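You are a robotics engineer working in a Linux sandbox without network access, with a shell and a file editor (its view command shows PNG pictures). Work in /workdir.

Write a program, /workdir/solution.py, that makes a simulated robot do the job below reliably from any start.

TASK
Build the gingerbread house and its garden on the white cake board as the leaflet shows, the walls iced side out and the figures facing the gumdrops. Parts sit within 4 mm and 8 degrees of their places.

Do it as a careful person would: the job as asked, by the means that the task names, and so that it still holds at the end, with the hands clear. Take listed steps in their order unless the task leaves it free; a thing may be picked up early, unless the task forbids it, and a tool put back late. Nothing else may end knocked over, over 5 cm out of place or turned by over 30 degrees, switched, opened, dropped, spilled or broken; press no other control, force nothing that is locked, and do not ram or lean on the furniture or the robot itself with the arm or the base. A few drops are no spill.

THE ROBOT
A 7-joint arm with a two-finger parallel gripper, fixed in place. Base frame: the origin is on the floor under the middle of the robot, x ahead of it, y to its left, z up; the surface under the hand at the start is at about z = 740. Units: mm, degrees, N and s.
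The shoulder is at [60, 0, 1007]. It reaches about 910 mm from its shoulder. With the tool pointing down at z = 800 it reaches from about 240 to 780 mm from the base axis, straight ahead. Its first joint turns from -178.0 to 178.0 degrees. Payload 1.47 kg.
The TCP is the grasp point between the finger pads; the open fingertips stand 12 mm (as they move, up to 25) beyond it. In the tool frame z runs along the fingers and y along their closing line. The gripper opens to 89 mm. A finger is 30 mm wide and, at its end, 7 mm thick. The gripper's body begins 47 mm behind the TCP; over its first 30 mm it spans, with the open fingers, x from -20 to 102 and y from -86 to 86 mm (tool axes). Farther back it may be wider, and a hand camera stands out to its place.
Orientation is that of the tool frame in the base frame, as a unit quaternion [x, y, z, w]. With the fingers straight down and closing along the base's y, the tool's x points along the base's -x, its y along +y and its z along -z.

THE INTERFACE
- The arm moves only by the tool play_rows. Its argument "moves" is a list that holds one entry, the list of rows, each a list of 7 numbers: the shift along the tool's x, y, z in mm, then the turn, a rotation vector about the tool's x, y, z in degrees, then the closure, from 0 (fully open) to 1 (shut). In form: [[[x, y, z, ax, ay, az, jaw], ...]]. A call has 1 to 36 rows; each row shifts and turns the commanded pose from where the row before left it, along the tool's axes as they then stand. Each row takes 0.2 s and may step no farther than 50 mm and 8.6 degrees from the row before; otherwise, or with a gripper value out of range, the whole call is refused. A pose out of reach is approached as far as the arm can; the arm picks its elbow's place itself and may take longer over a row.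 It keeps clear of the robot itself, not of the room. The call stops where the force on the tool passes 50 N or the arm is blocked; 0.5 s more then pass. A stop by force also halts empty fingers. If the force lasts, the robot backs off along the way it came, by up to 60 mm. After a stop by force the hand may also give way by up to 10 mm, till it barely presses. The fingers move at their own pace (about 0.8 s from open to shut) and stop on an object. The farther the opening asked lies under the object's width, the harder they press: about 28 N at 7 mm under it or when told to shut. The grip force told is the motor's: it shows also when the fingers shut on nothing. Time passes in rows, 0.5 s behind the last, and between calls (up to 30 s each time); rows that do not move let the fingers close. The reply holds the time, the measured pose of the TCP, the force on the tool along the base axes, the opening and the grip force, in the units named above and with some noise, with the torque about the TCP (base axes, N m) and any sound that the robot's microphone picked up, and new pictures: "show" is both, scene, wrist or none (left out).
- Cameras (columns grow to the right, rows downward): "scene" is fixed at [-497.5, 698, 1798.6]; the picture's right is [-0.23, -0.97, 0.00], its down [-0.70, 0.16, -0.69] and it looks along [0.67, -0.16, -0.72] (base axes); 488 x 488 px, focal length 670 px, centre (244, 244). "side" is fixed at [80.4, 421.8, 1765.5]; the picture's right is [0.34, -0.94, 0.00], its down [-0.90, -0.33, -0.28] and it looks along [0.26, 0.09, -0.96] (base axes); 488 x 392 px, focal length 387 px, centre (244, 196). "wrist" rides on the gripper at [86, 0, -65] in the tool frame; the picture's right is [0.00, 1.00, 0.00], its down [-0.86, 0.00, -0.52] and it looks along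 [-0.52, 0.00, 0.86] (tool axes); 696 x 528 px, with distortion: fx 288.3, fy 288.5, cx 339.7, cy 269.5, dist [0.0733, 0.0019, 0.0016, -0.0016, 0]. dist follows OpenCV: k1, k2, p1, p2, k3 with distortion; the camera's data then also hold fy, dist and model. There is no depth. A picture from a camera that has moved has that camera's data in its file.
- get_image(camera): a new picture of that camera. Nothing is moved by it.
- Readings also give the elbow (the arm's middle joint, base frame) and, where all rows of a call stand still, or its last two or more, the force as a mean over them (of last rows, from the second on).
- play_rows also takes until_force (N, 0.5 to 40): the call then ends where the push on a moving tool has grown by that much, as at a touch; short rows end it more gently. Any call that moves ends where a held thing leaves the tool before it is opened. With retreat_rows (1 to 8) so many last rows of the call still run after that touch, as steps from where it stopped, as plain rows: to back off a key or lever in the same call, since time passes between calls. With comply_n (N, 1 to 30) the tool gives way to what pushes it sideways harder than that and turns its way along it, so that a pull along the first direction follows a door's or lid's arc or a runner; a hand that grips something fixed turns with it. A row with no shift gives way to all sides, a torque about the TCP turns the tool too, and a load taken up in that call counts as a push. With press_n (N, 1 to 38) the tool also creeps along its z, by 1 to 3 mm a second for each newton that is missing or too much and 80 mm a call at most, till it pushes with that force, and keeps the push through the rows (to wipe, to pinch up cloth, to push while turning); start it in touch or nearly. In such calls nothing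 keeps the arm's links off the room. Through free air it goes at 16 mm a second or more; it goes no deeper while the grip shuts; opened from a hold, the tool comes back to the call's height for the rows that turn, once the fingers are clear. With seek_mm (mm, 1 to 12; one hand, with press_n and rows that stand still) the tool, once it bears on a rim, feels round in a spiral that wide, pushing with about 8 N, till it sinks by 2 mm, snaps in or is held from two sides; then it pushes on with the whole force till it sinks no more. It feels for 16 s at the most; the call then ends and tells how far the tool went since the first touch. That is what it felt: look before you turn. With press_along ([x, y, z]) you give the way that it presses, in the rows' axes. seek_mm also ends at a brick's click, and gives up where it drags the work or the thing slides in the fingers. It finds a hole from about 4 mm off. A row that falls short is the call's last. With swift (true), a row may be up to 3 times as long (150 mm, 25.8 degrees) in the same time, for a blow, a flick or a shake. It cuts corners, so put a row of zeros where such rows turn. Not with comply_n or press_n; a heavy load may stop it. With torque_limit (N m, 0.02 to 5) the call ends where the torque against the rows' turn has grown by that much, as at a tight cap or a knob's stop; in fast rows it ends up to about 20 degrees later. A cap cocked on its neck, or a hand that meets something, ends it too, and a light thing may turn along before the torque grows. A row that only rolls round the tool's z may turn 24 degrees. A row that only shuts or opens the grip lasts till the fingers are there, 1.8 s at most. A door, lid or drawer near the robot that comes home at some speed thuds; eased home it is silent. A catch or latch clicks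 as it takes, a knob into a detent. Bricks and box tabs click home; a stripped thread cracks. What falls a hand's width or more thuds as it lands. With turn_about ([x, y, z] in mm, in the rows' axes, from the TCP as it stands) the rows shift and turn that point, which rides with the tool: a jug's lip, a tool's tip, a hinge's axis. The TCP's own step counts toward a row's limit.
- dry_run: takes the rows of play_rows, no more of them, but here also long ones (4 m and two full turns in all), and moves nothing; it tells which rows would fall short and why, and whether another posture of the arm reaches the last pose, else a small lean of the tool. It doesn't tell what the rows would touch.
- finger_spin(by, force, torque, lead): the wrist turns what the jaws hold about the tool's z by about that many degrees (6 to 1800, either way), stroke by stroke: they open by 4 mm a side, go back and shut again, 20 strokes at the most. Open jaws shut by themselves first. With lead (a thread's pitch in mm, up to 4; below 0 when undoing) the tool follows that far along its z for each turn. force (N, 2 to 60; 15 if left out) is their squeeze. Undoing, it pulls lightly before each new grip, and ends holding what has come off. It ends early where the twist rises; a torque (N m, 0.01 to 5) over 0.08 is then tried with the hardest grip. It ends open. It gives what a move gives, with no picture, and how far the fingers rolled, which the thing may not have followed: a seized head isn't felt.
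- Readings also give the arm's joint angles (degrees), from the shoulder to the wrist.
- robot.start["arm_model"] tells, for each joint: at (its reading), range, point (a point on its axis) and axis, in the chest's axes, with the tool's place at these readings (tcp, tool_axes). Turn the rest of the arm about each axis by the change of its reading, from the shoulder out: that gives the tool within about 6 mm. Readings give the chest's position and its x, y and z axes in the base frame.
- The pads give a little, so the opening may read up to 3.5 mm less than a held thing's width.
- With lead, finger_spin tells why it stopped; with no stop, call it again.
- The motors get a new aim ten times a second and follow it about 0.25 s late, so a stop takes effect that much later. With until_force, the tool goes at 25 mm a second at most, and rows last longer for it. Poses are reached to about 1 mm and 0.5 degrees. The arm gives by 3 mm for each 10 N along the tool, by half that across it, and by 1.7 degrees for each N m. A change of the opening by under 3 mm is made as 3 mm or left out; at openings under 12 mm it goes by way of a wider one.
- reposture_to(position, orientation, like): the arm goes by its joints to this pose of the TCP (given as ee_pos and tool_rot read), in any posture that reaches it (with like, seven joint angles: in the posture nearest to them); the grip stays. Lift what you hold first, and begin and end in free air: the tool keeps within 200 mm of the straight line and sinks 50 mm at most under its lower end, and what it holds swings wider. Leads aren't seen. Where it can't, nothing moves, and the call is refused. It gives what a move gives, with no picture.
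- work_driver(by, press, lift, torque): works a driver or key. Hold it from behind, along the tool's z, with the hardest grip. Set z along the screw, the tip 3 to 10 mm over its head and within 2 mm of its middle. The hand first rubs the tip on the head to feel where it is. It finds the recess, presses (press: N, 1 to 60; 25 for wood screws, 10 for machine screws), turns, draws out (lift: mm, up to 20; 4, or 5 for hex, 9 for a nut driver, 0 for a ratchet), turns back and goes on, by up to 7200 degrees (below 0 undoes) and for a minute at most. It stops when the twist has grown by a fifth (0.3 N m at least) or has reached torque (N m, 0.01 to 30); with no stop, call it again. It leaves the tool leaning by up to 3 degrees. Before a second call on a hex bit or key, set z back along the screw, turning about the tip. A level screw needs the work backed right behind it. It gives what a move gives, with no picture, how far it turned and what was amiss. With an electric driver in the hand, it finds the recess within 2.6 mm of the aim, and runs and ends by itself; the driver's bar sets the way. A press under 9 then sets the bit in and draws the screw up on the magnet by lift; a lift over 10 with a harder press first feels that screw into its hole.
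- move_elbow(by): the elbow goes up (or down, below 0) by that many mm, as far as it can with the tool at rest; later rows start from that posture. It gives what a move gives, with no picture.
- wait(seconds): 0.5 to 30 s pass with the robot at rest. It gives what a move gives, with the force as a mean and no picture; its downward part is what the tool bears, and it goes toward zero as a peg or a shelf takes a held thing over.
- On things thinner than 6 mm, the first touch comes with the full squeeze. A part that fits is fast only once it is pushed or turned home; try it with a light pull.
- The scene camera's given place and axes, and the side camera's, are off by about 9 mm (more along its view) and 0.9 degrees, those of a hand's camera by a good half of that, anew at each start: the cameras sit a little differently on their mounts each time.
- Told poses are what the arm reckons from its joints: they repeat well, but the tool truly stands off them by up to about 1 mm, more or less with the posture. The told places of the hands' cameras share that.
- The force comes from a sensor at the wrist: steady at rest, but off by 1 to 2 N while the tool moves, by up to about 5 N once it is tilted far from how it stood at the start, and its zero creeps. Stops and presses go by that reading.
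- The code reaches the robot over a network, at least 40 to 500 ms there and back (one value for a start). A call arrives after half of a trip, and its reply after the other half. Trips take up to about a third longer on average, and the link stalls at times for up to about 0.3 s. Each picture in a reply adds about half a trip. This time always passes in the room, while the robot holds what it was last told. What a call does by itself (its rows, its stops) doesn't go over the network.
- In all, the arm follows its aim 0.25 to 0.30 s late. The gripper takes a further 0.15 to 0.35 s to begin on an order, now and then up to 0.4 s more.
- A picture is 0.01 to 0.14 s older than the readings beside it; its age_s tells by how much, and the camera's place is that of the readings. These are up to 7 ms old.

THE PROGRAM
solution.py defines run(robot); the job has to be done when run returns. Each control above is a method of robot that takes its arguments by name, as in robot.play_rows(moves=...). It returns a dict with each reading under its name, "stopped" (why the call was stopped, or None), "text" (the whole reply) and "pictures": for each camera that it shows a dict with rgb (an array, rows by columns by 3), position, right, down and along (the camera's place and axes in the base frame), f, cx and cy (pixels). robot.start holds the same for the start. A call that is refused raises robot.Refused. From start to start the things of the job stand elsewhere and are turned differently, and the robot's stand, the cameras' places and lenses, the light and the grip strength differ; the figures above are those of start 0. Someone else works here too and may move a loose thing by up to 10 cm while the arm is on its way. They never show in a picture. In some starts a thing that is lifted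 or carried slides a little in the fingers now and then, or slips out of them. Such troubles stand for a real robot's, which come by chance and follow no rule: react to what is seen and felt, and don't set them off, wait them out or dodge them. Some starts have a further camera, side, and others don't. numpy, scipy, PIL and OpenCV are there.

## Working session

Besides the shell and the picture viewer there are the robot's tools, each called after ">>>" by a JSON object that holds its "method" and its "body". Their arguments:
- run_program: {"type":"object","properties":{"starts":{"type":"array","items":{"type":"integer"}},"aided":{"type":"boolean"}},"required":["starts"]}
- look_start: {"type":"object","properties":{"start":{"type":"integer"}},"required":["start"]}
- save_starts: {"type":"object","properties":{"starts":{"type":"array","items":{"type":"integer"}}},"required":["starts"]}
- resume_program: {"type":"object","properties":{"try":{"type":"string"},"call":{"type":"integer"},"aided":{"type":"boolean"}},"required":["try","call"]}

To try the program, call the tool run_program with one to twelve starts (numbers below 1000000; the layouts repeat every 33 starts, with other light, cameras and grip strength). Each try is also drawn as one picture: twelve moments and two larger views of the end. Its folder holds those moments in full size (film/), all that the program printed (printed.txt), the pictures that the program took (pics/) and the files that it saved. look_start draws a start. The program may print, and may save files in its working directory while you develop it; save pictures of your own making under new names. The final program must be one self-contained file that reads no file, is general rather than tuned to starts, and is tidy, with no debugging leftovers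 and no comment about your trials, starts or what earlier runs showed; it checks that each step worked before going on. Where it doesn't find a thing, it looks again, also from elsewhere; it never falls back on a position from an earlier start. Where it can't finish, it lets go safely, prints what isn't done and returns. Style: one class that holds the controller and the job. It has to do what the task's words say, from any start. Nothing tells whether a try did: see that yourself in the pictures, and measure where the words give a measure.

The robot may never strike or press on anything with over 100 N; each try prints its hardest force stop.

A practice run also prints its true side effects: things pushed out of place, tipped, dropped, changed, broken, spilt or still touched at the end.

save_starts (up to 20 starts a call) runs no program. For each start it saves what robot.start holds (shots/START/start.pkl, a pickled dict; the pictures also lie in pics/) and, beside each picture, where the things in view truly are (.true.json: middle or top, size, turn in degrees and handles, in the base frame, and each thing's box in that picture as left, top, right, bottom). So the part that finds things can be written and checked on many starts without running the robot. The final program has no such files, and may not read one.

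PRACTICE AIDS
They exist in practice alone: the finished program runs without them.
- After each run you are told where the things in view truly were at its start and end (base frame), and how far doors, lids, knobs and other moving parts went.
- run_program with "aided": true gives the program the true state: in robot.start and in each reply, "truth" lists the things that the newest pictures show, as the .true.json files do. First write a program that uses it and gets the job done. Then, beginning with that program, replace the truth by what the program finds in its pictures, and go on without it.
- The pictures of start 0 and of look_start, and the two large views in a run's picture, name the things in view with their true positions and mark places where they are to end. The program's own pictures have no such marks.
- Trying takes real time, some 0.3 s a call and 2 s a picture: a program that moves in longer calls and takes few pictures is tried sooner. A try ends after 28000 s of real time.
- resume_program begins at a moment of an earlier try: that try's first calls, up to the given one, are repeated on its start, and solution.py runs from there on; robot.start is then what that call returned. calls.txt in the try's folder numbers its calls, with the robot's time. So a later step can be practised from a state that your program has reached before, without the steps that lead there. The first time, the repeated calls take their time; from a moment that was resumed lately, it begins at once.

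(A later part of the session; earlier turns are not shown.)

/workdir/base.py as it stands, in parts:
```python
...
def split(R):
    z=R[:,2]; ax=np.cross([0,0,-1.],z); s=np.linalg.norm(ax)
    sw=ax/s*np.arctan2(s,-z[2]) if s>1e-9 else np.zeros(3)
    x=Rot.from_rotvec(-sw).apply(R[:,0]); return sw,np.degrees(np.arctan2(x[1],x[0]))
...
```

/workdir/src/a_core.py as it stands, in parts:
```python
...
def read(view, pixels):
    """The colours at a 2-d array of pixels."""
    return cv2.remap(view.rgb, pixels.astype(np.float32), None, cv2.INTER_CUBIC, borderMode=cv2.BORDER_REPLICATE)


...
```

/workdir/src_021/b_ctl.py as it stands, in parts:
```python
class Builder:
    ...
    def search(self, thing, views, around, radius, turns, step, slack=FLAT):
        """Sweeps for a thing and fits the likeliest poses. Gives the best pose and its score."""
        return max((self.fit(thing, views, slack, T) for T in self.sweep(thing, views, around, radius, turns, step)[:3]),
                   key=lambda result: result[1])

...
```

```bash
cd /workdir && sed -n 1,400p src/c_job.py
```

```text
    def relocate(self, stand):
        """Looks for the board, the rack or the tray around its last place."""
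        views = []
        for attempt in range(4):
            views.append(self.look(stand.pose[:3, 3], 330, earlier=views))
            if attempt:
                riders = [(part, inv(stand.pose) @ part.pose) for part in self.known() if part.on is stand]
                around = level(stand.pose)
                for part, _ in riders:
                    part.pose = None
                T, score = self.search(stand, views, around, 140, np.arange(-36, 37, 2), 4, (9, 9, 1.5, 0, 0, 5))
                for part, seat in riders:
                    self.put(part, stand.pose @ seat)
                self.log("relocate", stand.name, (inv(stand.pose) @ T)[:3, 3], score)  #D
                if score > 0.35:
                    self.put(stand, T)
                    self.put(stand, self.fit(stand, views, (3, 3, 1.5, 0, 0, 2))[0])
                    return views
        raise RuntimeError(f"the {stand.name} was not found again")

    def refresh(self, stand, views, limit=9.0):
        """Corrects the pose of a plate by up to `limit` from close views. False if it is not where it was."""
        T, score = self.fit(stand, views, (1.5, 1.5, 0.8, 0.05, 0.05, 0.4), level(stand.pose), reach=8)
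        self.log("  refresh", stand.name, (inv(stand.pose) @ T)[:3, 3], spin(inv(stand.pose) @ T), score)  #D
        there = score > 0.5 and norm((T - stand.pose)[:3, 3]) < limit
        if there:
            self.put(stand, level(T))
        return there

    def refit(self, thing, views, slack, start):
        """Fits a part that should be near this pose; a biscuit may also lean in its slot."""
        fits = [self.fit(thing, views, slack, start, 4 if thing.kind == "gumdrop" else 10)]
        if thing.kind == "biscuit" and fits[0][1] < 0.7:
            fits += [self.fit(thing, views, slack, start @ pose(rx=lean), 10) for lean in (-6, 6)]
        return max(fits, key=lambda result: result[1])

    @staticmethod
    def beside(plate, point):
        """How far the point lies outside the plate's rim."""
        return max(abs(carry(inv(plate.pose), point)[:2]) - plate.shape.corners[2, :2])

    # ------------------------------------------------------------ finding the loose parts

    def ground(self, origin, direction, height):
        """Where a ray comes down to this height above the plates, or above the table beside them."""
        point = origin + direction * (self.table + 16 + height - origin[2]) / direction[2]
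        if any(self.beside(plate, point) < 0 for plate in (self.board, self.rack, self.tray)):
            return point
        return origin + direction * (self.table + height - origin[2]) / direction[2]

    def spot(self, thing, views):
        """Places that look like this gumdrop, or like this slab's knob; the likeliest first."""
        paint, height, size = ("red", 15, 430) if thing.kind == "slab" else (thing.paint, 10, 340)
        places = []
        for view in views:
            mask = sum(stencil(view, other.shape.solids, other.pose) for other in self.known(thing) if other.kind != "base")
            for pixel, area, roundness in blobs(view, paint, cv2.dilate(mask, np.ones((5, 5)))):
                sight = rays(view, pixel)[0]
                if sight[2] < -0.3:
                    point = self.ground(view.pose[:3, 3], sight, height)
                    depth, lean = (point - view.pose[:3, 3]) @ view.pose[:3, 2], sight @ view.pose[:3, 2]
                    odd = abs(np.log(area * (depth / view.lens[0, 0]) ** 2 * lean / size))
                    if odd < 1.3:
                        places.append((point, roundness * np.exp(-odd ** 2) * sight[2] ** 2))
        ranked = []
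        while places:
            best = max(places, key=lambda place: place[1])[0]
            ranked.append((sum(weight for point, weight in places if norm(point - best) < 28), best))
            places = [place for place in places if norm(place[0] - best) >= 28]
        self.log("  spots", thing.name, [(round(w, 2), carry(inv(self.board.pose), p).round()) for w, p in sorted(ranked, key=lambda place: -place[0])[:4]])  #D
        return [point for _, point in sorted(ranked, key=lambda place: -place[0])]

    def fit_slab(self, thing, views, near):
        T, score = max((self.search(thing, views, pose(*(knob - 15 * UP)), 20, range(0, 180, 4), 2, (6, 6, 8, 12, 12, 6))
                        for knob in (near, triangulate(views, "red", near))), key=lambda result: result[1])

        def icing(T):
            return sum(np.sum(likeness(read(view, pixels[None])[0], "white")[framed(view, pixels) & framed(view, pixels[::-1])])
                       for view in views for pixels in [project(view, carry(T, SCALLOPS))])

        self.log("  slab", thing.name, T[:3, 3], bearing(T[:3, 0]), angle(T[:3, 2], UP), score, icing(T) - icing(T @ pose(rz=180)))  #D
        return max(T, T @ pose(rz=180), key=icing), score

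    def fit_gumdrop(self, thing, views, near):
        centre = triangulate(views, thing.paint, near)
        leans = [(0, 0), (180, 0), *itertools.product([90], range(0, 360, 45)), *itertools.product([45, 135], range(0, 360, 90))]
        fits = [self.fit(thing, views, HANDLING["gumdrop"].slack, pose(*centre, rz=side) @ pose(ry=lean), 8) for lean, side in leans]
        T, score = max(fits, key=lambda result: result[1])
        self.log("  gumdrop", thing.name, carry(inv(self.board.pose), T[:3, 3]), "axis", self.board.pose[:3, :3].T @ T[:3, 2], score, "next", max([s for U, s in fits if angle(U[:3, 2], T[:3, 2]) > 25] + [0]))  #D
        return self.fit(thing, views, HANDLING["gumdrop"].slack, T, 3)

    def identify(self, thing, point):
        """Takes close looks at a place; if the slab or gumdrop is there, notes its pose and gives the views."""
        views, distance = [], 170 if thing.kind == "slab" else 120
        across = downward(bearing(point - self.shoulder) + np.clip(self.twist(self.aim), -75, 75))[:3, 1]
        across *= np.sign(across @ (self.aim[:3, 3] - point))
        for toward in (UP + 0.7 * across, UP - 0.7 * across, UP):
            views.append(self.look(point, distance, toward, earlier=views, thing=thing))
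            if len(views) > 1:
                T, score = (self.fit_slab if thing.kind == "slab" else self.fit_gumdrop)(thing, views, point)
                if score > 0.55:
                    thing.on = None
                    self.put(thing, T)
                    return views
        return None

    def map_loose_parts(self):
        """Notes roughly where the slabs and the gumdrops lie, so that the hand keeps off them."""
        views = [self.look(carry(self.tray.pose, (x, y, 0)), 300) for x, y in ((-130, 60), (-90, -110), (110, -90), (110, 90))]
        self.refresh(self.tray, views)
        loose = [part for part in self.parts if part.kind in ("slab", "gumdrop") and not part.done]
        for part in loose:
            part.on = None
            self.put(part, None)
        for part in loose:
            if part.kind == "slab":
                fits = (self.fit_slab(part, views, point) for point in self.spot(part, views)[:4])
                self.put(part, next((T for T, score in fits if score > 0.5), None))
            else:
                self.put(part, next((pose(*point) for point in self.spot(part, views)), None))

    def find(self, thing):
        """Looks for a part that is not where it was thought to be."""
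        self.log("FIND", thing.name)  #D
        if thing.kind not in ("slab", "gumdrop"):
            if thing.on is None:
                seats = [(self.board, thing.goal)] + self.free_seats(thing)
                thing.on, seat = min(seats, key=lambda pair: norm((pair[0].pose @ pair[1] - thing.pose)[:2, 3]))
                self.put(thing, thing.on.pose @ seat)
            self.relocate(thing.on)
            return
        last = self.tray.pose[:3, 3] if thing.pose is None else self.ground(thing.pose[:3, 3], -UP, 0)
        thing.on = None
        self.put(thing, None)
        tried = []
        for place in [last] + [carry(self.tray.pose, (x, y, 0)) for x, y in (
                (-140, 60), (-140, -110), (60, -150), (160, -60), (160, 100), (0, 150), (-300, -130), (-300, 150), (-460, 0))]:
            for point in self.spot(thing, [self.look(place, 260)])[:2]:
                if all(norm(point - other) > 20 for other in tried):
                    tried.append(point)
                    if self.identify(thing, point):
                        return
        raise RuntimeError("it was not found")

    # ------------------------------------------------------------ planning a move

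    def grasps(self, thing):
        """(cost, tool pose in the thing's frame) of the ways to take hold of it."""
        tip = fingertip(HANDLING[thing.kind].width)
        if thing.kind == "gumdrop":
            axis = thing.pose[:3, 2]
            sides = [bearing(plate.pose[:3, 0]) + side for plate, step in ((self.board, 15), (self.tray, 90))
                     for side in range(0, 360, step)]
            sides += [bearing(axis), bearing(-axis)] if abs(axis[2]) < 0.98 else []
            for side, (pitch, shift), depth in itertools.product(sides, GUMDROP_HOLDS, (3.5, 6)):
                grasp = inv(thing.pose) @ at(thing.pose[:3, 3], downward(side, pitch)) @ pose(shift, 0, depth - tip)
                yield abs(pitch) / 20 + abs(shift) / 8 + (6 - depth) / 4 + 8 * abs(grasp[2, 1]), grasp
            return
        top = thing.shape.corners[:, 2].max()
        pinch, sides, pitches = {"biscuit": (top * 0.88 - 6, (0, 180), range(-50, 51, 5)),
                                 "post": (47, range(0, 360, 15), range(-30, 41, 10)),
                                 "ridge": (12, (0, 180), (0,)),
                                 "slab": (23.5, range(0, 360, 30), (0, -15, 15, -25, 25))}[thing.kind]
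        for side, pitch in itertools.product(sides, pitches):
            grasp = pose(z=pinch) @ downward(side, pitch) @ pose(z=15 - tip)
            if thing.kind == "slab":
                grasp = grasp @ pose(x=-pitch / 4)
                corners = carry(grasp, [(-15, 0, tip), (15, 0, tip)])
                grasp = pose(z=8.5 - corners[:, 2].min()) @ grasp
            yield abs(pitch) / (6 if thing.kind == "slab" else 12), grasp

    @staticmethod
    def turnings(grasp):
        """The ways to set down a gumdrop that is held so: cost, the hand's pitch, and the height of its middle.

        The first way puts it into its dimple. The others put it on the tray, where it falls on its base if it is
        nearly upright, and on its side otherwise."""
        across, lean = abs(grasp[2, 1]), np.degrees(np.arctan2(grasp[2, 0], -grasp[2, 2]))
        pitches = np.array([lean, lean, -30, -20, -10, 0, 20, 35, 45, 60])
        down = np.outer(np.cos(np.radians(pitches)), grasp[:3, 2]) - np.outer(np.sin(np.radians(pitches)), grasp[:3, 0])
        tilts = np.degrees(np.arccos(np.clip(-down[:, 2], -1, 1)))
        resting = np.append(6.5, (down[1:] @ GUMDROP.corners.T).max(1))
        heights = np.maximum(resting, 1.4 + (down @ carry(grasp, [(x, 0, 25) for x in (-16, 16)]).T).max(1))
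        costs = np.where(tilts < 27, 15 + tilts / 5, np.where(abs(tilts - 92) < 32, 30 + abs(tilts - 90) / 10, 45))
        costs[0] = 0
        if across > 0.3:
            costs = np.append(np.inf, np.full(9, 36 if across > 0.95 else 44))
        drops = heights - resting
        allowed = (abs(pitches - 15) < 48) & (drops < [2.5] + [6] * 9)
        return np.where(allowed, costs + drops / 2 + abs(pitches) / 30, np.inf), pitches, heights

    def free_seats(self, thing):
        """(stand, seat) of the empty slots and holes off the board that would take the thing."""
        return [(getattr(self, stand), seat) for _, form, stand, seat, _ in STEPS
                if form is thing.shape and stand and not any(
                    norm(other.pose[:3, 3] - carry(getattr(self, stand).pose, seat[:3, 3])) < 10
                    for other in self.known(self.held) if other.shape is form)]

    def targets(self, thing, grasp):
        """(cost, target) of the poses in which a thing that is held so may be let go.

        Those off the board are stops on the way, where the hand takes a new hold."""
        if thing.kind != "gumdrop":
            turns = {"post": range(0, 360, 15), "ridge": (0, 180)}.get(thing.kind, (0,))
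            places = [(30 * (thing.misses > 1), self.board, thing.goal)]
            places += [(8 + norm((stand.pose @ seat)[:2, 3] - self.shoulder[:2]) / 100, stand, seat)
                       for stand, seat in self.free_seats(thing)]
            return [(cost, Record(pose=stand.pose @ seat @ pose(rz=turn), stand=stand))
                    for cost, stand, seat in places for turn in turns]
        spots = carry(self.tray.pose, [(x, y, 0) for x in (-60, -10, 40) for y in (-15, 25, 65)])
        others = [self.middle(other) for other in self.known(thing) if other.kind != "base"]
        spots = sorted(spots, key=lambda p: self.strain(at(p, downward(bearing(p), 0, 30))) * 8
                       + norm(p - self.tray.pose[:3, 3]) / 4 - min(80, norm(others - p, axis=1).min()))
        dimple = [carry(self.board.pose, (*thing.goal[:2, 3], 0))]
        targets = []
        for way, (cost, pitch, height) in enumerate(zip(*self.turnings(grasp))):
            places = [] if cost == np.inf else spots[:2] if way else dimple
            for (rank, spot), side in itertools.product(enumerate(places), range(0, 360, 15)):
                T = at(spot + height * UP, downward(bearing(self.board.pose[:3, 0]) + side, pitch) @ inv(grasp))
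                awkward = 4 * abs(T[:3, 2] @ unit(spot - self.shoulder)) if cost >= 30 else 0
                targets.append((cost + rank / 2 + awkward, Record(pose=T, stand=self.tray if way else self.board)))
        return targets

    @staticmethod
    def backed_off(thing, T, distance=55):
        """The tool pose T, this far back along the way that the fingers come in."""
        return pose(z=distance) @ T if thing.kind == "gumdrop" else T @ pose(z=-distance)

    def opening(self, thing, grasp):
        if thing.kind == "gumdrop":
            return np.ptp(thing.shape.corners @ grasp[:3, 1]) + 8
        return HANDLING[thing.kind].opening

    def effort(self, thing, T, gap):
        """The cost of having the open hand at T, on its way there and back."""
        cost = self.strain(T)
        for distance, needed in ((0, 1.0), (14, 1.0), (32, 2.0), (55, 7.0)):
            if cost < np.inf:
                room = self.clearance(self.backed_off(thing, T, distance), gap, (thing,))
                cost += np.inf if room < needed else 3 / room
        if cost < np.inf:
            cost += self.strain(self.backed_off(thing, T)) / 2 + self.strain(pose(z=14) @ T) / 2
        return cost

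    def choose_target(self, thing, grasp):
        gap = self.opening(thing, grasp)
        return cheapest([(cost + norm(spin(inv(self.aim) @ target.pose @ grasp)) / 300 * (thing is self.held), target)
                         for cost, target in self.targets(thing, grasp)],
                        lambda target: self.effort(thing, target.pose @ grasp, gap), 1.5)

    def choose_grasp(self, thing):
        """The best way to take the thing, counting the work of putting it down; None if the hand can't get at it."""
        def surcharge(grasp):
            cost = self.effort(thing, thing.pose @ grasp, self.opening(thing, grasp))
            if cost == np.inf or thing.kind == "gumdrop":
                return cost
            key = tuple(np.round(inv(grasp)[:3, 2 if thing.kind == "post" else 0:], 1).ravel())
            if key not in placing:
                placing[key] = self.choose_target(thing, grasp)[0]
            return cost + placing[key]

        placing = {}
        options = [(cost + norm(spin(inv(self.aim) @ thing.pose @ grasp)) / 150
                    + (self.turnings(grasp)[0].min() if thing.kind == "gumdrop" else 0), grasp)
                   for cost, grasp in self.grasps(thing)]
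        cost, grasp = cheapest(options, surcharge, 1.5)
        if grasp is not None: self.log("  grasp", thing.name, cost, "side", wrap(side_of(thing.pose @ grasp) - bearing(self.board.pose[:3, 0])), "tilt", angle((thing.pose @ grasp)[:3, 2], -UP), "span", self.posture(thing.pose @ grasp).span, "room", self.clearance(thing.pose @ grasp, self.opening(thing, grasp), (thing,)), inv(grasp)[:3, 3], self.turnings(grasp)[0].min() if thing.kind == "gumdrop" else "")  #D
        return grasp

    def make_room(self, thing):
        """Where a gumdrop is stuck beside the tray, draws the tray a little away from it by one of its blocks."""
        if thing.kind != "gumdrop" or self.tray_pulls == 2 or not 0 < self.beside(self.tray, thing.pose[:3, 3]) < 45:
            raise RuntimeError("the hand can't get at it")
        holds = [self.tray.pose @ pose(x, -71, 2.5) @ downward(side) @ pose(z=-fingertip(10))
                 for x in (0, -80) for side in (90, 270)]
        _, T = cheapest([(0, T) for T in holds], lambda T: self.effort(self.tray, T, 26))
        if T is None:
            raise RuntimeError("the hand can't get at it")
        x, y = carry(inv(self.tray.pose), thing.pose[:3, 3])[:2] / self.tray.shape.corners[2, :2]
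        pull = pose(*(-20 * (self.tray.pose[:3, 0] * np.sign(x) if abs(x) > abs(y) else self.tray.pose[:3, 1] * np.sign(y))))
        self.log("  PULL", pull[:3, 3])  #D
        self.gap = 26
        self.travel(self.backed_off(self.tray, T))
        self.tray_pulls += 1
        if self.move(T, step=4, until_force=2.5):
            self.set_gap(6.5)
            self.move(pull @ T, step=2.5, until_force=15)
            self.log("  pulled", (self.tool - T)[:3, 3], self.reply["grip_force"], self.reply["wrist_force"])  #D
            self.put(self.tray, pose(*(self.tool - T)[:2, 3]) @ self.tray.pose)
            self.set_gap(26)
        self.move(self.backed_off(self.tray, self.aim), step=15)
        self.map_loose_parts()

    # ------------------------------------------------------------ picking

    def settle(self, T, point, tolerance, axes=np.eye(4)):
        """Goes to the tool pose T, with a point of the tool frame within the tolerances along the axes.

        The motors go by coarse steps, so the hand rocks a little about the point until they happen to suit."""
        for k in range(8):
            self.move(T @ about(point, pose(rx=0.5 * np.sin(2.4 * k), ry=0.5 * np.cos(2.4 * k) * bool(k))))
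            error = (carry(self.tool, point) - carry(T, point)) @ axes[:3, :3]
            if norm(error / tolerance) < 1 + k / 8:
                break
        return error

    def measure(self, thing):
        """Looks at the thing from the side and from where the hand will go in. Gives the grasp, or None."""
        if thing.kind == "gumdrop":
            self.gap = HANDLING["gumdrop"].opening
            views = self.identify(thing, thing.pose[:3, 3])
            if views is None:
                return self.find(thing)
            for plate in (self.board, self.tray):
                if self.beside(plate, thing.pose[:3, 3]) < 50 and not self.refresh(plate, views):
                    self.relocate(plate)
        grasp = self.choose_grasp(thing)
        if grasp is None:
            return self.make_room(thing)
        self.gap = self.opening(thing, grasp)
        if thing.kind != "gumdrop":
            above, middle = self.backed_off(thing, thing.pose @ grasp), self.middle(thing)
            across = above[:3, 1] * np.sign(above[:3, 1] @ (self.shoulder - middle))
            views = [self.look(middle, 115 + 0.6 * thing.shape.radius, UP + across, above, thing=thing)]
            if thing.on is not None and not self.refresh(thing.on, views):
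                self.relocate(thing.on)
                return None
        views.append(self.view_from(self.backed_off(thing, thing.pose @ grasp)))
        handling = HANDLING[thing.kind]
        T, score = self.refit(thing, views, handling.slack, thing.pose)
        last = self.match(thing, T, views[-1], 2)
        self.log("  measure", thing.name, T[:3, 3], (inv(thing.pose) @ T)[:3, 3], spin(inv(thing.pose) @ T), score, last and (last.hits / last.count, last.count))  #D
        if score < handling.sure or (last and last.hits < 0.6 * handling.sure * last.count - 3):
            return self.find(thing)
        if thing.kind == "slab" and not shows_knob(views[-1], T):
            return self.find(thing)
        if thing.kind == "gumdrop":
            grasp = inv(T) @ pose(*(T - thing.pose)[:3, 3]) @ thing.pose @ grasp
        self.put(thing, T)
        return grasp

    def grip(self, thing):
        """Closes softly on the thing. The grip force scatters, so a weak hold is let go and tried again."""
        handling, opening = HANDLING[thing.kind], self.gap
        squeeze = handling.squeeze
        for attempt in range(8):
            self.set_gap(squeeze)
            force = self.reply["grip_force"]
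            self.log("  grip", squeeze, self.reply["finger_gap"], force)  #D
            if force >= handling.firm * (1 if attempt < 5 else 0.7):
                return True
            if force < 0.4 and attempt >= 2:
                break
            self.set_gap(min(opening, handling.width + 12))
            squeeze = max(6.02, squeeze - 0.5, handling.squeeze - 1)
        self.set_gap(opening)
        return False

    def pick(self, thing):
        """Takes hold of the thing, if it is found where it should be."""
        if thing.pose is None or (thing.on is None and thing.kind not in ("slab", "gumdrop")):
            self.find(thing)
        grasp = self.measure(thing)
        if grasp is None:
            return
        T = thing.pose @ grasp
        self.move(self.backed_off(thing, T, 42), rest=0)
        self.move(T, step=3.5, until_force=2.5)
        self.log("  down", (inv(T) @ self.tool)[:3, 3], self.reply["stopped"], self.reply["wrist_force"])  #D
        short = norm((T - self.tool)[:3, 3])
        if self.reply["stopped"] and short < 3.5:
            T = self.backed_off(thing, T, short + 0.5)
        if short < 3.5:
            self.settle(T, (0, 0, 0), (1.2, 0.8, 0.6 if thing.kind == "ridge" else 1.2), T)
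        if short >= 3.5 or not self.grip(thing):
            self.trouble = "the fingers did not get hold of it"
            self.move(self.backed_off(thing, T), step=15)
            return self.find(thing)
        if thing.kind == "gumdrop" and abs(grasp[2, 1]) < 0.3:
            grasp = swing(UP - grasp[2, 1] * grasp[:3, 1], UP) @ grasp
            off = inv(self.tool) @ T
        else:
            off = inv(self.tool) @ thing.pose @ grasp
        self.held, self.hold = thing, pose(off[0, 3], 0, off[2, 3], ry=spin(off)[1]) @ inv(grasp)

    def lift(self):
        self.held.on = None
        self.move(pose(z=14) @ self.aim, step=4, rest=0)
        self.log("  lifted", self.reply["grip_force"], self.reply["wrist_force"])  #D

    # ------------------------------------------------------------ placing

    def check_hold(self, view):
        """Compares the held thing with a picture, and notes how it has slid in the fingers."""
        thing = self.held
        pads = view.tool @ pose(z=12)
        still, expected = self.fit(thing, [view], (0.3, 0.3, 0.3, 0.25, 0.3, 0.25), reach=3, axes=pads)
        slid, score = self.fit(thing, [view], (0.6 if thing.kind == "post" else 3, 0.3, 3, 0.3, 3, 0.3), reach=14, axes=pads)
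        D = inv(pads) @ slid @ inv(thing.pose) @ pads; E = inv(pads) @ still @ inv(thing.pose) @ pads  #D
```

```bash
cd /workdir && sed -n 401,900p src/c_job.py; cat src/z_debug.py
```

```text
        self.log("  hold", expected, E[:3, 3], spin(E), "loose", score, D[:3, 3], spin(D), self.reply["grip_force"])  #D
        steady = score < max(expected + 0.15, 0.4)
        if not steady: self.log("SLID")  #D
        if not steady or thing.kind == "post":
            self.put(thing, still if steady else slid)
            self.hold = inv(view.tool) @ thing.pose
        return steady

    def bring(self, T, **options):
        """Moves the held thing to the pose T."""
        return self.move(T @ inv(self.hold), **options)

    def easiest(self, *poses):
        """The number of the pose of the held thing that suits the arm best and leaves the hand most room."""
        tools = [T @ inv(self.hold) for T in poses]
        return int(np.argmin([self.strain(T) - self.clearance(T, self.gap) / 10 for T in tools]))

    def press_home(self, target):
        """Lowers the held thing, which is in its slot or hole, to the bottom."""
        for force in (1.2, 1.8):
            if self.bring(target @ pose(z=-0.8), step=1.0, until_force=force, rest=0):
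                break
            if (inv(target) @ self.held.pose)[2, 3] < 2:
                break
        self.log("  seated", (inv(target) @ self.held.pose)[:3, 3], self.reply["stopped"] and "STOP", self.reply["wrist_force"])  #D

    def feel_in(self, T, point, depth, play, tries):
        """Lowers a point of the held thing by `depth` under the rim, which it meets at the pose T.

        The point has this much play along T's x and y. Where it meets the rim, the likeliest spot left is tried."""
        shifts = np.mgrid[-3:3.1:0.2, -3:3.1:0.2].reshape(2, -1).T
        odds = 1 / (1 + np.sum((shifts / (0.5 + self.held.misses)) ** 2, axis=1)) ** 2
        fits = np.exp(-np.sum(((shifts[:, None] - shifts) / play) ** 4, axis=2))
        axes, rim_height = level(T), carry(T, point)[2]
        self.bring(pose(z=3) @ T, step=2.5, until_force=1.5, rest=0)
        for attempt in range(tries):
            shift = shifts[np.argmax(fits @ odds - 1e-4 * norm(shifts, axis=1))]
            above = pose(*(axes[:3, :2] @ shift + 2.5 * UP)) @ T
            error = self.settle(above @ inv(self.hold), carry(self.hold, point), (*np.multiply(play, 0.4), 2), axes)
            free = self.move(pose(z=-2.5 - depth) @ self.aim, step=0.7, until_force=0.9, rest=0)
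            sunk = rim_height - carry(self.held.pose, point)[2]
            self.log("  peck", shift, shift + error[:2], sunk, "free" if free else "STOP", self.reply["wrist_force"])  #D
            if free or sunk > 2.3:
                return pose(*(axes[:3, :2] @ (shift + error[:2])))
            odds *= 1 - 0.93 * np.exp(-np.sum(((shifts - shift - error[:2]) / play) ** 4, axis=1))
            self.move(pose(z=3) @ self.aim, step=3, rest=0)
        raise RuntimeError("it does not go in")

    def insert(self, target):
        """Sets the held post or biscuit into its hole or slot.

        A gable or a figure goes in by one corner, which then slides to the end of the slot."""
        thing = self.held
        if thing.kind == "post" or thing.shape is WALL:
            play = (0.55, 0.55) if thing.kind == "post" else (1.1, 0.8)
            self.press_home(self.feel_in(target @ pose(z=10), (0, 0, 0), 4.5, play, 9 if thing.kind == "post" else 4) @ target)
            return
        half = thing.shape.corners[0, 0]
        tilt, depth = (4, 5.5) if thing.shape is GABLE else (10, 3.5)

        def cornered(end, along, height, tilt):
            return target @ pose(end * along, 0, height) @ about((end * half, 0, 0), pose(ry=end * tilt))

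        end = (1, -1)[self.easiest(*(cornered(end, 0, 5, tilt) for end in (1, -1)))]
        target = self.feel_in(cornered(end, -3, 10, tilt), (end * half, 0, 0), depth, (9, 0.8), 3) @ target
        way = [cornered(end, 2, 10 - depth, tilt), cornered(end, 2, 8.5 - depth, tilt / 2), cornered(end, 1.5, 3.5, 0)]
        steps = [T @ inv(self.hold) for T in way]
        free = self.play(self.path(steps, 1.5, 1.2), until_force=2.5)
        self.log("  slid in", free, (inv(target) @ thing.pose)[:3, 3], self.reply["wrist_force"])  #D
        self.press_home(target)

    def lay(self, target, up, tolerance):
        """Lowers the held thing along `up` until it rests, or the fingers do."""
        above = pose(*(5 * up)) @ target
        self.bring(above, step=3, until_force=1.5, rest=0)
        self.settle(above @ inv(self.hold), self.hold[:3, 3], (tolerance, tolerance, 2), target)
        self.move(pose(*(-(5.5 if self.held.kind == 'gumdrop' else 7) * up)) @ self.aim, step=0.8, until_force=0.9, rest=0)
        self.log("  laid", (inv(target) @ self.held.pose)[:3, 3], self.reply["stopped"] and "STOP", self.reply["wrist_force"])  #D

    def hover(self, stand, seat, offset):
        """Holds the thing off its seat, and checks both the hold and the stand in a picture. Gives the seat's pose."""
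        for _ in range(3):
            view = self.view_from(stand.pose @ seat @ offset @ inv(self.hold))
            steady = self.check_hold(view)
            if not self.refresh(stand, [view], 1.5):
                self.relocate(stand)
            elif steady:
                break
        return stand.pose @ seat

    def deliver(self, thing):
        """Carries the held thing to its place, or to a stop on the way, and sets it down. Gives its pose and stand."""
        _, target = self.choose_target(thing, inv(self.hold))
        if target is None:
            raise RuntimeError("the hand can't get to its place")
        stand = target.stand
        seat = inv(stand.pose) @ target.pose @ pose(y=2 * (thing.kind == "slab"))
        up = (stand.pose @ seat)[:3, 2] if thing.kind == "slab" else UP
        self.log("  place", thing.name, stand.name, "side", wrap(side_of(target.pose @ inv(self.hold)) - bearing(self.board.pose[:3, 0])), "tilt", angle((target.pose @ inv(self.hold))[:3, 2], -UP), "room", self.clearance(target.pose @ inv(self.hold), 25), "lean", angle(target.pose[:3, 2], UP), target.pose[2, 3])  #D
        if thing.shape is WALL and stand is self.board:
            # A wall passes down between the gables askew, where it has more room.
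            entries = [pose(-3.3 * end, 3, 14) @ about((45 * end, 0, 0), pose(rz=-22 * end)) for end in (1, -1)]
            entry = entries[self.easiest(*(target.pose @ entry for entry in entries))]
            T = self.hover(stand, seat, pose(z=104) @ entry)
            if not self.bring(T @ entry, step=3.5, until_force=1.5):
                raise RuntimeError("it caught on the way down")
            self.play(self.path([T @ pose(z=14) @ inv(self.hold)], 4, 4))
        else:
            T = self.hover(stand, seat, pose(*(22 * up @ target.pose[:3, :3])))
        if thing.kind in ("biscuit", "post"):
            self.insert(T)
        else:
            self.lay(T, up, 0.6 if stand is self.board or thing.kind == "ridge" else 3)
        return T, stand

    def place(self, thing):
        """Puts the held thing down and checks it. A biscuit that leans in its own slot is only set straight."""
        if thing.on is self.board and thing.kind == "biscuit":
            T, stand = self.board.pose @ thing.goal, self.board
            self.press_home(T)
        else:
            self.lift()
            T, stand = self.deliver(thing)
        self.held, thing.misses = None, 0
        self.put(thing, T)
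        self.set_gap(self.opening(thing, inv(self.hold)))
        self.move(self.backed_off(thing, self.aim), step=12, rest=2, show="wrist" if stand is self.board else "none")
        thing.on = stand if stand is self.board or thing.kind != "gumdrop" else None
        if stand is self.board:
            self.put(thing, self.board.pose @ thing.goal)
            self.examine(thing, [self.latest()])

    # ------------------------------------------------------------ checking

    def verdict(self, thing, views):
        """Notes whether the views show the thing well within the allowance, and where it is."""
        goal, handling = self.board.pose @ thing.goal, HANDLING[thing.kind]
        free = np.sign(handling.slack)
        T, score = self.fit(thing, views, free * (1, 1, 1, 2, 2, 2), goal, 4)
        other = self.refit(thing, views, free * (4, 4, 4, 6, 6, 6), goal)
        self.log("  tight", thing.name, (inv(goal) @ T)[:3, 3], spin(inv(goal) @ T), score, "loose", other[1])  #D
        if other[1] > score + 0.08:
            T, score = other
        off = inv(goal) @ T
        shift, turn = norm(carry(off, thing.shape.middle) - thing.shape.middle), norm(spin(off))
        self.log("  CHECK", thing.name, off[:3, 3], spin(off), score)  #D
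        thing.done = score > handling.sure and shift < 3 and turn < 6.5
        self.put(thing, T if score > handling.sure else goal)

    def examine(self, thing, views):
        """Judges a part on the board by these views and a close one, and by another if it seems to be amiss."""
        middle = self.middle(thing)
        outward = middle - carry(self.board.pose, PEAK[:3, 3]) + unit(self.shoulder - middle)
        across = self.aim[:3, 1] * np.sign(self.aim[:3, 1] @ outward)
        for toward in (UP + across, UP + unit(outward * (1, 1, 0))):
            views = views + [self.look(middle, 115 + 0.6 * thing.shape.radius, toward, earlier=views, thing=thing)]
            self.refresh(self.board, views)
            self.verdict(thing, views)
            if thing.done:
                break

    def inspect(self):
        """Looks the board over from two sides, to see that the parts on it still sit in their places."""
        self.log("== inspect")  #D
        centre, (right, back) = carry(self.board.pose, (0, 10, 20)), self.board.pose[:3, :2].T
        views = []
        for side in (-1, 1):
            views.append(self.look(centre, 240, UP + 0.7 * side * right - 0.4 * back, earlier=views))
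        if not self.refresh(self.board, views):
            self.relocate(self.board)
        for part in self.parts:
            if part.done and sum(m.count for view in views if (m := self.match(part, part.pose, view, 2))) > 30:
                self.verdict(part, views)
                if not part.done:
                    self.examine(part, [])

    # ------------------------------------------------------------ the job

    def attempt(self, action, *arguments):
        """Does something that may fail. After a failure the hand draws up out of any tight spot."""
        try:
            action(*arguments)
            return True
        except (RuntimeError, self.robot.Refused) as error:
            self.trouble = str(error)
            self.log("ERROR", error, [l for l in traceback.format_exc().split("\n") if ", in " in l][-3:])  #D
        with contextlib.suppress(RuntimeError, self.robot.Refused):
            if self.held is not None or self.clearance(self.aim, self.gap) < 20:
                self.move(self.within_reach(pose(z=40) @ self.aim), step=10)
        return False

    def survey(self):
        self.floor, self.gap = self.table + 275, 30
        for stand in (self.board, self.rack, self.tray, self.leaflet, *self.parts):
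            self.put(stand, None)
        views = self.find_stands([self.find_board()])
        self.floor = self.table + 60
        self.calibrate(views)
        self.map_loose_parts()

    def assemble(self, thing):
        """Brings a part to its place. That may take several holds, and each may need another try."""
        for attempt in range(8 if thing.kind == "gumdrop" else 6):
            self.log("==", thing.name, attempt)  #D
            if self.held is None:
                self.attempt(self.pick, thing)
            if self.held is not None and not self.attempt(self.place, thing):
                thing.misses += 1
            if thing.done:
                break

    def complete(self, stage):
        """Does the parts of a stage in their order, and again those that the inspection finds amiss."""
        for _ in range(3):
            for part in stage:
                if not part.done:
                    self.assemble(part)
                if not part.done and (part.kind != "gumdrop" or self.held is not None):
                    return False
            self.attempt(self.inspect)
            if all(part.done for part in stage):
                return True
        return False

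    def set_aside(self):
        """Sets the held thing down gently in the middle of the tray."""
        T = at((0, 0, 0), downward(bearing(self.tray.pose[:3, 3])))
        depth = -carry(T @ self.hold, self.held.shape.corners)[:, 2].min()
        self.travel(at(carry(self.tray.pose, (0, 20, depth + 70)), T))
        self.move(pose(z=-72) @ self.aim, step=3, until_force=1.5)
        self.held = None
        self.set_gap(self.gap + 20)

    def build(self):
        if any(self.attempt(self.survey) for _ in range(3)):
            all(self.complete(stage) for stage in (self.parts[:4], self.parts[4:6], self.parts[6:]))
        if self.held is not None:
            self.attempt(self.set_aside)
        self.attempt(self.route, self.overhead())
        left = [part.name for part in self.parts if not part.done]
        print(f"Not done: {', '.join(left)}. Last trouble: {self.trouble}." if left else "The house and its garden are built.")


def run(robot):
    try:  #D
        b = Builder(robot); return b.build()  #D
    finally:  #D
        b.dump()  #D
    Builder(robot).build()


import pickle, time, os, traceback  #D
np.set_printoptions(suppress=True, precision=2, linewidth=220, legacy="1.25")  #D
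def _log(self, *a):  #D
    print(f"[{self.calls} {self.reply['time']:.0f}s]", *[round(float(x), 2) if isinstance(x, (float, np.floating)) else x for x in a], file=open('log.txt', 'a'))  #D
    if a[0] == "==" and self.held is None: self.kept.append(dict(time=self.reply["time"], what=a[1:], aim=self.aim.tolist(), gap=self.gap, lens=self.lens_error.tolist(), gains=self.gains["wrist"].tolist(), table=self.table, pulls=self.tray_pulls, shoulder=self.shoulder.tolist(), things=[(None if t.pose is None else t.pose.tolist(), t.on and t.on.name, t.done) for t in self.things]))  #D
def _extra(self):  #D
    return [l for l in self.reply['text'].split('\n') if l.split(':')[0] not in ('time','ee_pos','tool_rot','wrist_force','moment','finger_gap','grip_force','joint angles','elbow','chest position','chest axes','mean force',"joints allow a turn about the tool's z of")]  #D
def _draw(self, thing, T, found, x, score):  #D
    self.fits.append(dict(call=self.calls, name=thing.name, T=T, x=x, score=score, views=[dict(number=m.view.number, camera=m.view.camera, pose=m.view.pose, lens=m.view.lens, dist=m.view.dist, tool=m.view.tool, gap=m.view.gap, count=m.count, pixels=m.pixels.astype('f4'), model=project(m.view, carry(T, outline(thing.shape.edges, T, m.view)[:, 0])).astype('f4')) for m in found]))  #D
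def _dump(self):  #D
    pickle.dump(dict(fits=self.fits, gains=self.gains, lens_error=self.lens_error, kept=self.kept, trail=self.trail, things={t.name: t.pose for t in self.things}), open('dump.pkl', 'wb'))  #D
    print("cpu", round(time.process_time() - _t0), "calls", self.calls, "shots", self.shots)  #D
def _watch(self):  #D
    self.trail.append((self.calls, self.reply["time"], self.tool, self.reply["joint angles"], self.reply["wrist_force"], self.reply["grip_force"], self.reply["finger_gap"], self.held and self.held.name, self.hold, self.reply.get("truth")))  #D
    truth = self.reply.get("truth")  #D
    if truth and self.held is not None and self.held.kind != "gumdrop" and self.reply.get("pictures"):  #D
        things = truth["things"] if isinstance(truth, dict) else truth  #D
        mid = self.middle(self.held); t = min(things, key=lambda t: norm(t["centre"] - mid))  #D
        self.log("    truth", t["name"], (t["centre"] - mid) @ self.tool[:3, :3])  #D
Builder.watch, Builder.trail = _watch, []  #D
Builder.log, Builder.extra, Builder.draw, Builder.dump, Builder.calls, Builder.shots, Builder.fits, Builder.kept = _log, _extra, _draw, _dump, 0, 0, [], []  #D
_t0 = time.process_time()  #D
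Builder.counts = {}  #D
```

```bash
cd /workdir && cat rep.py show.py lg.sh t28.py; ls runs | tail -40; for r in runs/023*; do echo $r $(grep -c "unwind" $r/log.txt) $(grep -c "SLID" $r/log.txt); done; grep -h "CHECK.*post" runs/023*/log.txt | awk '{print $NF}' | sort -n | tr '\n' ' '; echo; grep -h "CHECK.*ridge" runs/023*/log.txt | awk '{print $NF}' | sort -n | tr '\n' ' '
```

```text
"""offline replay helpers"""
import sys,json,glob
exec(''.join(open(f'src/{n}.py').read() for n in ('a_core','b_ctl','c_job','z_debug') if glob.glob(f'src/{n}.py')))
import dev
def replay(run):
    run=glob.glob(f'runs/{run}*')[0]; d=pickle.load(open(run+'/dump.pkl','rb'))
    st=pickle.load(open('shots/0/start.pkl','rb')); b=Builder(Record(start=st)); b.lens_error=d['lens_error']; b.gains=d['gains']
    P=sorted(glob.glob(run+'/pics/*_wrist.png')); meta={v['number']:v for f in d['fits'] for v in f['views'] if v['camera']=='wrist'}
    def view(k):
        p=json.load(open(P[k].replace('.png','.json'))); p['rgb']=cv2.imread(P[k])[...,::-1]
        v=b.view('wrist',p); v.number=k
        if k in meta: v.pose,v.tool,v.gap=meta[k]['pose'],meta[k]['tool'],meta[k]['gap']
        else: v.tool=v.told@inv(pose(86,0,-65,ry=-31.3)@pose(rz=90)); v.gap=88
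        return v
    for t in b.things: b.put(t,d['things'].get(t.name))
    if b.board.pose is not None: b.table=b.floor=b.board.pose[2,3]-16
    return b,d,view
"""show.py run name-filter [max] : draws the fits"""
import sys,pickle,glob,cv2,numpy as np
run=glob.glob(f'runs/{sys.argv[1]}*')[0]; d=pickle.load(open(run+'/dump.pkl','rb'))
flt=sys.argv[2].split(','); lo,hi=(map(int,sys.argv[3].split('-')) if len(sys.argv)>3 else (0,1e9)); S=int(sys.argv[4]) if len(sys.argv)>4 else 400
tiles=[]
for f in d['fits']:
    if not any(k in f['name'] for k in flt) or not lo<=f['call']<=hi: continue
    for v in f['views']:
        im=cv2.imread(sorted(glob.glob(f"{run}/pics/*_{v['camera']}.png"))[v['number']])
        if im is None: print('no',v['number']); continue
        m=v['model']; m=m[(m[:,0]>0)&(m[:,1]>0)&(m[:,0]<im.shape[1])&(m[:,1]<im.shape[0])]
        c=(m.min(0)+m.max(0))/2; h=max((m.max(0)-m.min(0)).max()/2*1.15,30); k=S/2/h
        M=np.array([[k,0,S/2-k*c[0]],[0,k,S/2-k*c[1]]]); t=cv2.warpAffine(im,M,(S,S),flags=cv2.INTER_CUBIC); t=(255*(t/255.)**.75).astype('u1')
        for pts,col in ((m,(255,255,0)),(v['pixels'],(255,0,255))):
            for p in (pts-c)*k+S/2: cv2.circle(t,(int(p[0]*8),int(p[1]*8)),6,col,-1,cv2.LINE_AA,3)
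        cv2.putText(t,f"{f['name']} c{f['call']} v{v['number']} {f['score']:.2f}",(3,14),0,.5,(0,255,255)); tiles.append(t)
print(len(tiles)); n=1600//S; tiles=tiles[:n*n]; tiles+=[tiles[0]*0]*(-len(tiles)%n)
cv2.imwrite('v/a.png',np.vstack([np.hstack(tiles[i:i+n]) for i in range(0,len(tiles),n)]))
#!/bin/bash
# lg.sh run from to
grep -v -E "spots|  down|  grip|lifted|refresh|white|guesses" runs/$1*/log.txt | sed -E 's/  +/ /g; s/\[ /[/g; s/File "solution.py", //g' | cut -c1-${4:-150} | sed -n "${2:-1},${3:-999}p"
"""replay slab search on start 33 views"""
exec(open('rep.py').read())
Builder.log=lambda s,*a: print(*a)
b,d,view=replay('022_start33')
st=d['kept'][0]
for t,(T,on,done) in zip(b.things,st['things']): t.on=None
for t,(T,on,done) in zip(b.things,st['things']): b.put(t,None if T is None else np.array(T))
slab=[t for t in b.things if t.name=='left roof slab'][0]
b.put(slab,None)
for t in b.things:
    if t.kind=='gumdrop': b.put(t,None)
seen=set()
for f in d['fits']:
    if f['name']=='left roof slab' and f['call']<140:
        k=tuple(v['number'] for v in f['views'])
        if k in seen: continue
        seen.add(k); views=[view(n) for n in k]
        for loc in ((155,87,-1),(153,-25,-1)):
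            t0=time.process_time(); near=carry(b.board.pose,loc)
            print(k,loc,carry(inv(b.board.pose),triangulate(views,'red',near))); b.fit_slab(slab,views,near); print(time.process_time()-t0)
016_start0
017_start0
018_start1
018_start2
019_start2
020_start1
020_start2
020_start8
020_start9
021_start19
021_start4
022_start19
022_start33
022_start51
022_start57
023_start34
023_start35
023_start36
023_start38
023_start39
023_start40
023_start41
023_start42
023_start43
023_start44
023_start45
023_start46
024_start36
024_start39
024_start42
024_start46
025_start36
025_start38
025_start39
025_start40
025_start42
025_start43
025_start45
025_start46
tmp
runs/023_start34 13 5
runs/023_start35 4 4
runs/023_start36 0 2
runs/023_start38 4 5
runs/023_start39 4 0
runs/023_start40 0 2
runs/023_start41 0 6
runs/023_start42 0 4
runs/023_start43 1 4
runs/023_start44 0 2
runs/023_start45 0 4
runs/023_start46 0 0
0.0 0.08 0.1 0.11 0.14 0.15 0.15 0.15 0.19 0.19 0.19 0.19 0.2 0.21 0.21 0.21 0.21 0.22 0.22 0.22 0.23 0.23 0.23 0.23 0.24 0.25 0.25 0.26 0.26 0.26 0.27 0.27 0.27 0.27 0.28 0.28 0.28 0.28 0.29 0.29 0.29 0.3 0.3 0.3 0.31 0.32 0.32 0.33 0.34 0.34 0.35 0.36 0.36 0.37 0.38 0.38 0.4 0.42 0.44 0.44 0.46 0.47 0.47 0.47 0.48 0.48 0.49 0.54 0.55 0.58 0.58 0.6 0.62 0.63 0.63 0.64 0.7 
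0.48 0.56 0.59 0.61 0.63 0.63 0.69 0.69 0.7 0.72 0.72 0.75 0.75 0.77 0.79 0.81 0.81 0.83 0.83 0.85 
```

```bash
cd /workdir && grep -h -B1 "unwind" runs/023*/log.txt | grep -v unwind | grep -v '^--' | awk '{print $3, ($3=="place"?$4" "$5" "$6:"")}' | sort | uniq -c | sort -rn | head -30; grep -h -A2 -B3 "ERROR" runs/023_start34/log.txt | cut -c1-260 | head -40
```

```text
      7 place green gumdrop board
      4 == 
      3 rack 
      3 guesses 
      3 grasp 
      2 white 
      1 tight 
      1 place right wall board
      1 board 
      1 FIND 
[124 328s]   down [-0.28 -0.1   0.04] None [0.2, 0.2, -0.1]
[126 331s]   grip 19.2 21.6 6.9
[127 333s] LOST stopped in row 4: the held thing left the tool; the commanded pose is now the measured one ['stopped in row 4: the held thing left the tool; the commanded pose is now the measured one'] 18.9 0.0
[127 333s] ERROR it slipped out of the fingers ['  File "solution.py", line 1258, in lift', '  File "solution.py", line 616, in move', '  File "solution.py", line 600, in play']
[128 335s] == left roof slab 1
[128 335s]   grasp left roof slab 1.21 side -33.28 tilt 0.75 span 438.86 room 22.75 [-0.   -0.   33.42] 
--
[396 998s]   refresh board [0.26 0.28 0.14] [-0.  0. -0.] 0.84
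[396 998s] tight way -0.62 15.44
[397 1002s] unwind [106.9, 47.3, -138.6, 131.9, 29.6, 88.0, 46.4]
[398 1004s] == green gumdrop 1
[399 1006s]   lifted 4.8 [-0.4, 0.3, -0.3]
[399 1006s]   place green gumdrop board side 0.0 tilt 0.23 room 3.08 lean 0.01 762.92
[400 1007s] unwind [105.7, 45.0, -141.4, 122.7, 26.8, 95.3, 47.5]
[401 1009s] == green gumdrop 2
[402 1010s]   lifted 5.0 [-0.3, 0.5, -0.5]
[402 1010s]   place green gumdrop board side 0.0 tilt 0.23 room 3.08 lean 0.01 762.92
[403 1012s] unwind [104.4, 41.4, -143.2, 112.2, 24.5, 102.4, 49.0]
[404 1014s] == green gumdrop 3
[405 1015s]   lifted 5.1 [-0.2, 0.2, -0.5]
[405 1015s]   place green gumdrop board side 0.0 tilt 0.23 room 3.08 lean 0.01 762.92
[406 1017s] unwind [102.6, 36.3, -143.7, 100.0, 22.4, 109.7, 51.0]
[407 1019s] == green gumdrop 4
[408 1020s]   lifted 5.4 [-0.3, 1.1, -0.5]
[408 1020s]   place green gumdrop board side 0.0 tilt 0.23 room 3.08 lean 0.01 762.92
[409 1022s] unwind [100.5, 29.3, -142.1, 85.5, 20.4, 117.4, 54.3]
[410 1024s] == green gumdrop 5
[411 1025s]   lifted 5.4 [-0.1, 0.4, -0.6]
[411 1025s]   place green gumdrop board side 0.0 tilt 0.23 room 3.08 lean 0.01 762.92
[412 1026s] unwind [95.9, 19.2, -134.7, 66.7, 17.6, 126.3, 60.1]
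[413 1029s] == green gumdrop 6
[414 1030s]   lifted 5.0 [-0.1, 0.6, -0.5]
[414 1030s]   place green gumdrop board side 0.0 tilt 0.23 room 3.08 lean 0.01 762.92
[415 1032s] unwind [92.0, 17.5, -138.9, 50.9, 19.4, 141.4, 57.1]
```

```bash
cd /workdir && python - <<'E'
import glob,re,collections
c=collections.defaultdict(list)
for f in sorted(glob.glob('runs/023*/log.txt')):
    L=open(f).read().split('\n'); cur=''
    for i,l in enumerate(L):
        m=re.search(r'== (.*) \d+$',l)
        if m: cur=m.group(1)
        if 'SLID' in l: c[cur.split()[-1]].append(f[9:16]+' '+re.sub(r' +',' ',L[i-1])[:170])
for k,v in c.items():
    print(k,len(v))
    if k in('slab','post','gumdrop','stick'):
        for x in v: print('   ',x)
E
grep -h "peck" runs/023*/log.txt | awk '{print ($0~/STOP/)?"STOP":"free"}' | sort | uniq -c
sed -n '/LOST/,+12p' runs/023_start44/log.txt | cut -c1-200 | head -30
```

```text
wall 3
slab 4
    start34 [142 385s] hold 0.17 [-0.09 0.33 0.11] [-0.06 -0.08 -0.01] loose 0.73 [-1.23 0.16 4.44] [-0.17 1.85 -0.23] 7.1
    start34 [143 386s] hold 0.67 [ 0.03 -0.1 -0.03] [-0. -0.03 -0.16] loose 0.83 [ 0.92 0.1 -0.06] [-0.01 -0.82 -0.68] 6.8
    start42 [115 334s] hold 0.39 [ 0.22 -0.57 0.62] [ 0.48 -0.01 -0.16] loose 0.95 [0.31 0.24 3.01] [-0.27 -0.79 0.35] 5.5
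    start43 [118 309s] hold 0.62 [-0.13 0.05 0.01] [-0.1 -0.24 0.15] loose 0.82 [-0.75 -0.19 0.79] [ 0.05 -0.65 0.22] 4.6
stick 5
    start34 [162 435s] hold 0.47 [ 0.02 -0.29 -0.03] [ 0.04 -0.01 -0.15] loose 0.69 [ 0.99 -0.25 0.5 ] [ 0.04 1.69 -0.25] 11.1
    start38 [154 377s] hold 0.56 [-0.01 0.26 -0.03] [-0.03 0. 0.09] loose 0.76 [1.57 0.18 0.69] [-0.03 1.88 0.17] 11.5
    start41 [158 388s] hold 0.57 [0.03 0.15 0.03] [-0.02 0.07 0.08] loose 0.77 [ 1.86 0.17 -1.12] [-0.03 0.34 0.16] 10.5
    start43 [135 347s] hold 0.53 [-0.03 0.26 -0. ] [-0.03 -0.01 0.1 ] loose 0.69 [1.62 0.27 1.53] [-0.05 1.22 0.15] 8.9
    start44 [138 364s] hold 0.46 [-0. 0.23 -0.03] [-0.03 0.01 0.08] loose 0.72 [1.65 0.12 0.87] [-0.02 2.09 0.13] 10.9
gumdrop 20
    start34 [396 998s] hold 0.0 [0. 0. 0.] [ 0. -0. 0.] loose 0.78 [ 0.44 -0.06 2.22] [ 0.01 -0.47 0. ] 5.0
    start35 [351 847s] hold 0.4 [-0.24 -0. -0.25] [ 0. -0.09 0. ] loose 0.83 [-0.73 0.01 -0.58] [-0. -0.08 -0. ] 5.8
    start35 [366 884s] hold 0.58 [ 0.09 -0.04 0.13] [0. 0.05 0.01] loose 0.75 [-0.84 0. 1.1 ] [ 0. 0.63 -0. ] 5.2
    start35 [453 1085s] hold 0.63 [-0.01 -0.05 0.04] [0. 0.02 0.01] loose 0.79 [-1.26 -0.05 1.23] [0. 0.55 0.01] 3.6
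    start36 [364 860s] hold 0.4 [ 0.17 -0.16 0.18] [ 0.01 0.02 -0. ] loose 0.67 [ 0.56 -0.25 0.47] [ 0.02 0.08 -0. ] 7.4
    start38 [338 759s] hold 0.32 [ 0.11 -0.05 0.15] [ 0. 0.01 -0. ] loose 0.73 [0.91 0.04 0.84] [-0. 0.2 -0. ] 5.6
    start38 [368 826s] hold 0.53 [0.24 0.05 0.26] [-0. 0.03 -0. ] loose 0.79 [0.63 0.05 0.45] [-0.01 0.25 -0. ] 4.8
    start38 [384 863s] hold 0.6 [-0.18 -0.04 -0.21] [ 0. -0.07 0.01] loose 0.79 [-1.62 -0.05 0.36] [0.01 0.7 0.01] 5.4
    start38 [414 935s] hold 0.24 [0.16 0.03 0.18] [-0. 0.02 -0. ] loose 0.81 [ 0.07 -0.1 1.54] [ 0.02 -0.2 0. ] 6.8
    start40 [380 882s] hold 0.57 [-0.36 -0.01 -0.32] [ 0. -0.01 -0. ] loose 0.83 [-0.25 -0.02 -0.98] [ 0. -0.39 -0. ] 4.9
    start41 [366 807s] hold 0.31 [0.12 0.05 0.14] [-0.01 0.06 -0. ] loose 0.8 [ 0.94 -0.05 1.37] [-0. 0.61 0.02] 4.5
    start41 [381 838s] hold 0.34 [ 0.1 -0.02 0.11] [ 0. 0.02 -0. ] loose 0.79 [0.14 0.09 1.83] [-0.01 -0.46 -0. ] 4.8
    start41 [382 839s] hold 0.61 [ 0.24 -0.08 0.24] [ 0.01 0.05 -0. ] loose 0.78 [ 0.22 -0.08 0.72] [ 0.02 -0. 0. ] 4.5
    start41 [414 906s] hold 0.51 [0.23 0.02 0.24] [ 0. 0.03 -0. ] loose 0.79 [0.45 0.05 0.62] [-0. 0.08 -0. ] 4.9
    start41 [458 998s] hold 0.34 [0.06 0.05 0.08] [-0. 0. -0.] loose 0.67 [0.72 0.13 0.4 ] [-0.01 0.29 -0. ] 5.2
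    start43 [315 738s] hold 0.29 [ 0.02 -0.04 0.03] [ 0. -0. -0.] loose 0.63 [0.76 0.15 1.22] [-0.01 0.09 0.01] 4.2
    start43 [348 809s] hold 0.56 [-0.07 0.03 -0.03] [-0. 0. -0.] loose 0.71 [-1.62 0.03 1.4 ] [-0. 0.99 -0.01] 3.7
    start45 [441 866s] hold 0.47 [-0.21 -0.01 -0.24] [ 0. -0.04 0. ] loose 0.83 [-1.74 0. 0.43] [0. 0.15 0. ] 5.7
    start45 [470 927s] hold 0.37 [0. 0.1 0.02] [-0.01 -0.01 -0. ] loose 0.55 [-0.86 0.18 1.41] [-0.02 -0.76 -0. ] 4.6
    start45 [486 964s] hold 0.25 [-0.01 -0.03 -0.02] [ 0. -0. 0.] loose 0.73 [-0.59 0.17 -1.56] [-0.03 0.14 -0.03] 5.2
tree 1
post 4
    start40 [231 550s] hold 0.36 [-0.13 -0.01 -0.2 ] [-0. 0.03 -0. ] loose 0.6 [-0.02 0.05 -0.65] [0.01 0.11 0. ] 10.6
    start42 [148 426s] hold 0.41 [-0.15 0.11 -0.15] [-0.06 -0.05 -0. ] loose 0.64 [-0.01 0.13 -0.93] [-0.06 0.22 -0. ] 11.2
    start42 [189 518s] hold 0.38 [-0.11 0.01 -0.17] [ 0. 0.02 -0. ] loose 0.61 [-0.03 -0.03 -0.92] [-0.01 0.17 -0. ] 10.5
    start44 [153 398s] hold 0.31 [-0.14 0.02 -0.13] [-0.03 -0.06 0. ] loose 0.58 [-0.03 0.09 -1.08] [-0. -0.36 0. ] 10.2
gable 1
     70 STOP
    111 free
[174 441s] LOST stopped in row 10: the held thing left the tool; the commanded pose is now the measured one ['stopped in row 10: the held thing left the tool; the commanded pose is now the measured on
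[174 441s] ERROR it slipped out of the fingers ['  File "solution.py", line 650, in route', '  File "solution.py", line 616, in move', '  File "solution.py", line 600, in play']
[175 443s] == back right post 1
[175 443s] FIND back right post
[177 450s] relocate board [-0.18  0.18  0.37] 0.59
[177 450s]   grasp back right post 2.42 side 150.0 tilt 0.0 span 532.79 room 7.85 [-0.   -0.   56.88] 
[178 454s]   refresh board [-0.08  0.19 -0.35] [0.   0.   0.02] 0.92
[179 457s]   measure back right post [515.37 398.91 746.26] [ 2.16 -2.14  0.29] [ 0.7  -0.06  0.  ] 0.16 (0.2689994735619153, 67)
[179 457s] FIND back right post
[181 465s] relocate board [-0.2  -0.27  0.45] 0.58
[181 465s] == back right post 2
[181 465s]   grasp back right post 2.39 side 150.0 tilt 0.0 span 532.6 room 7.85 [-0.   -0.   56.88] 
[182 469s]   refresh board [ 0.27  0.24 -0.56] [0.   0.   0.05] 0.92
```

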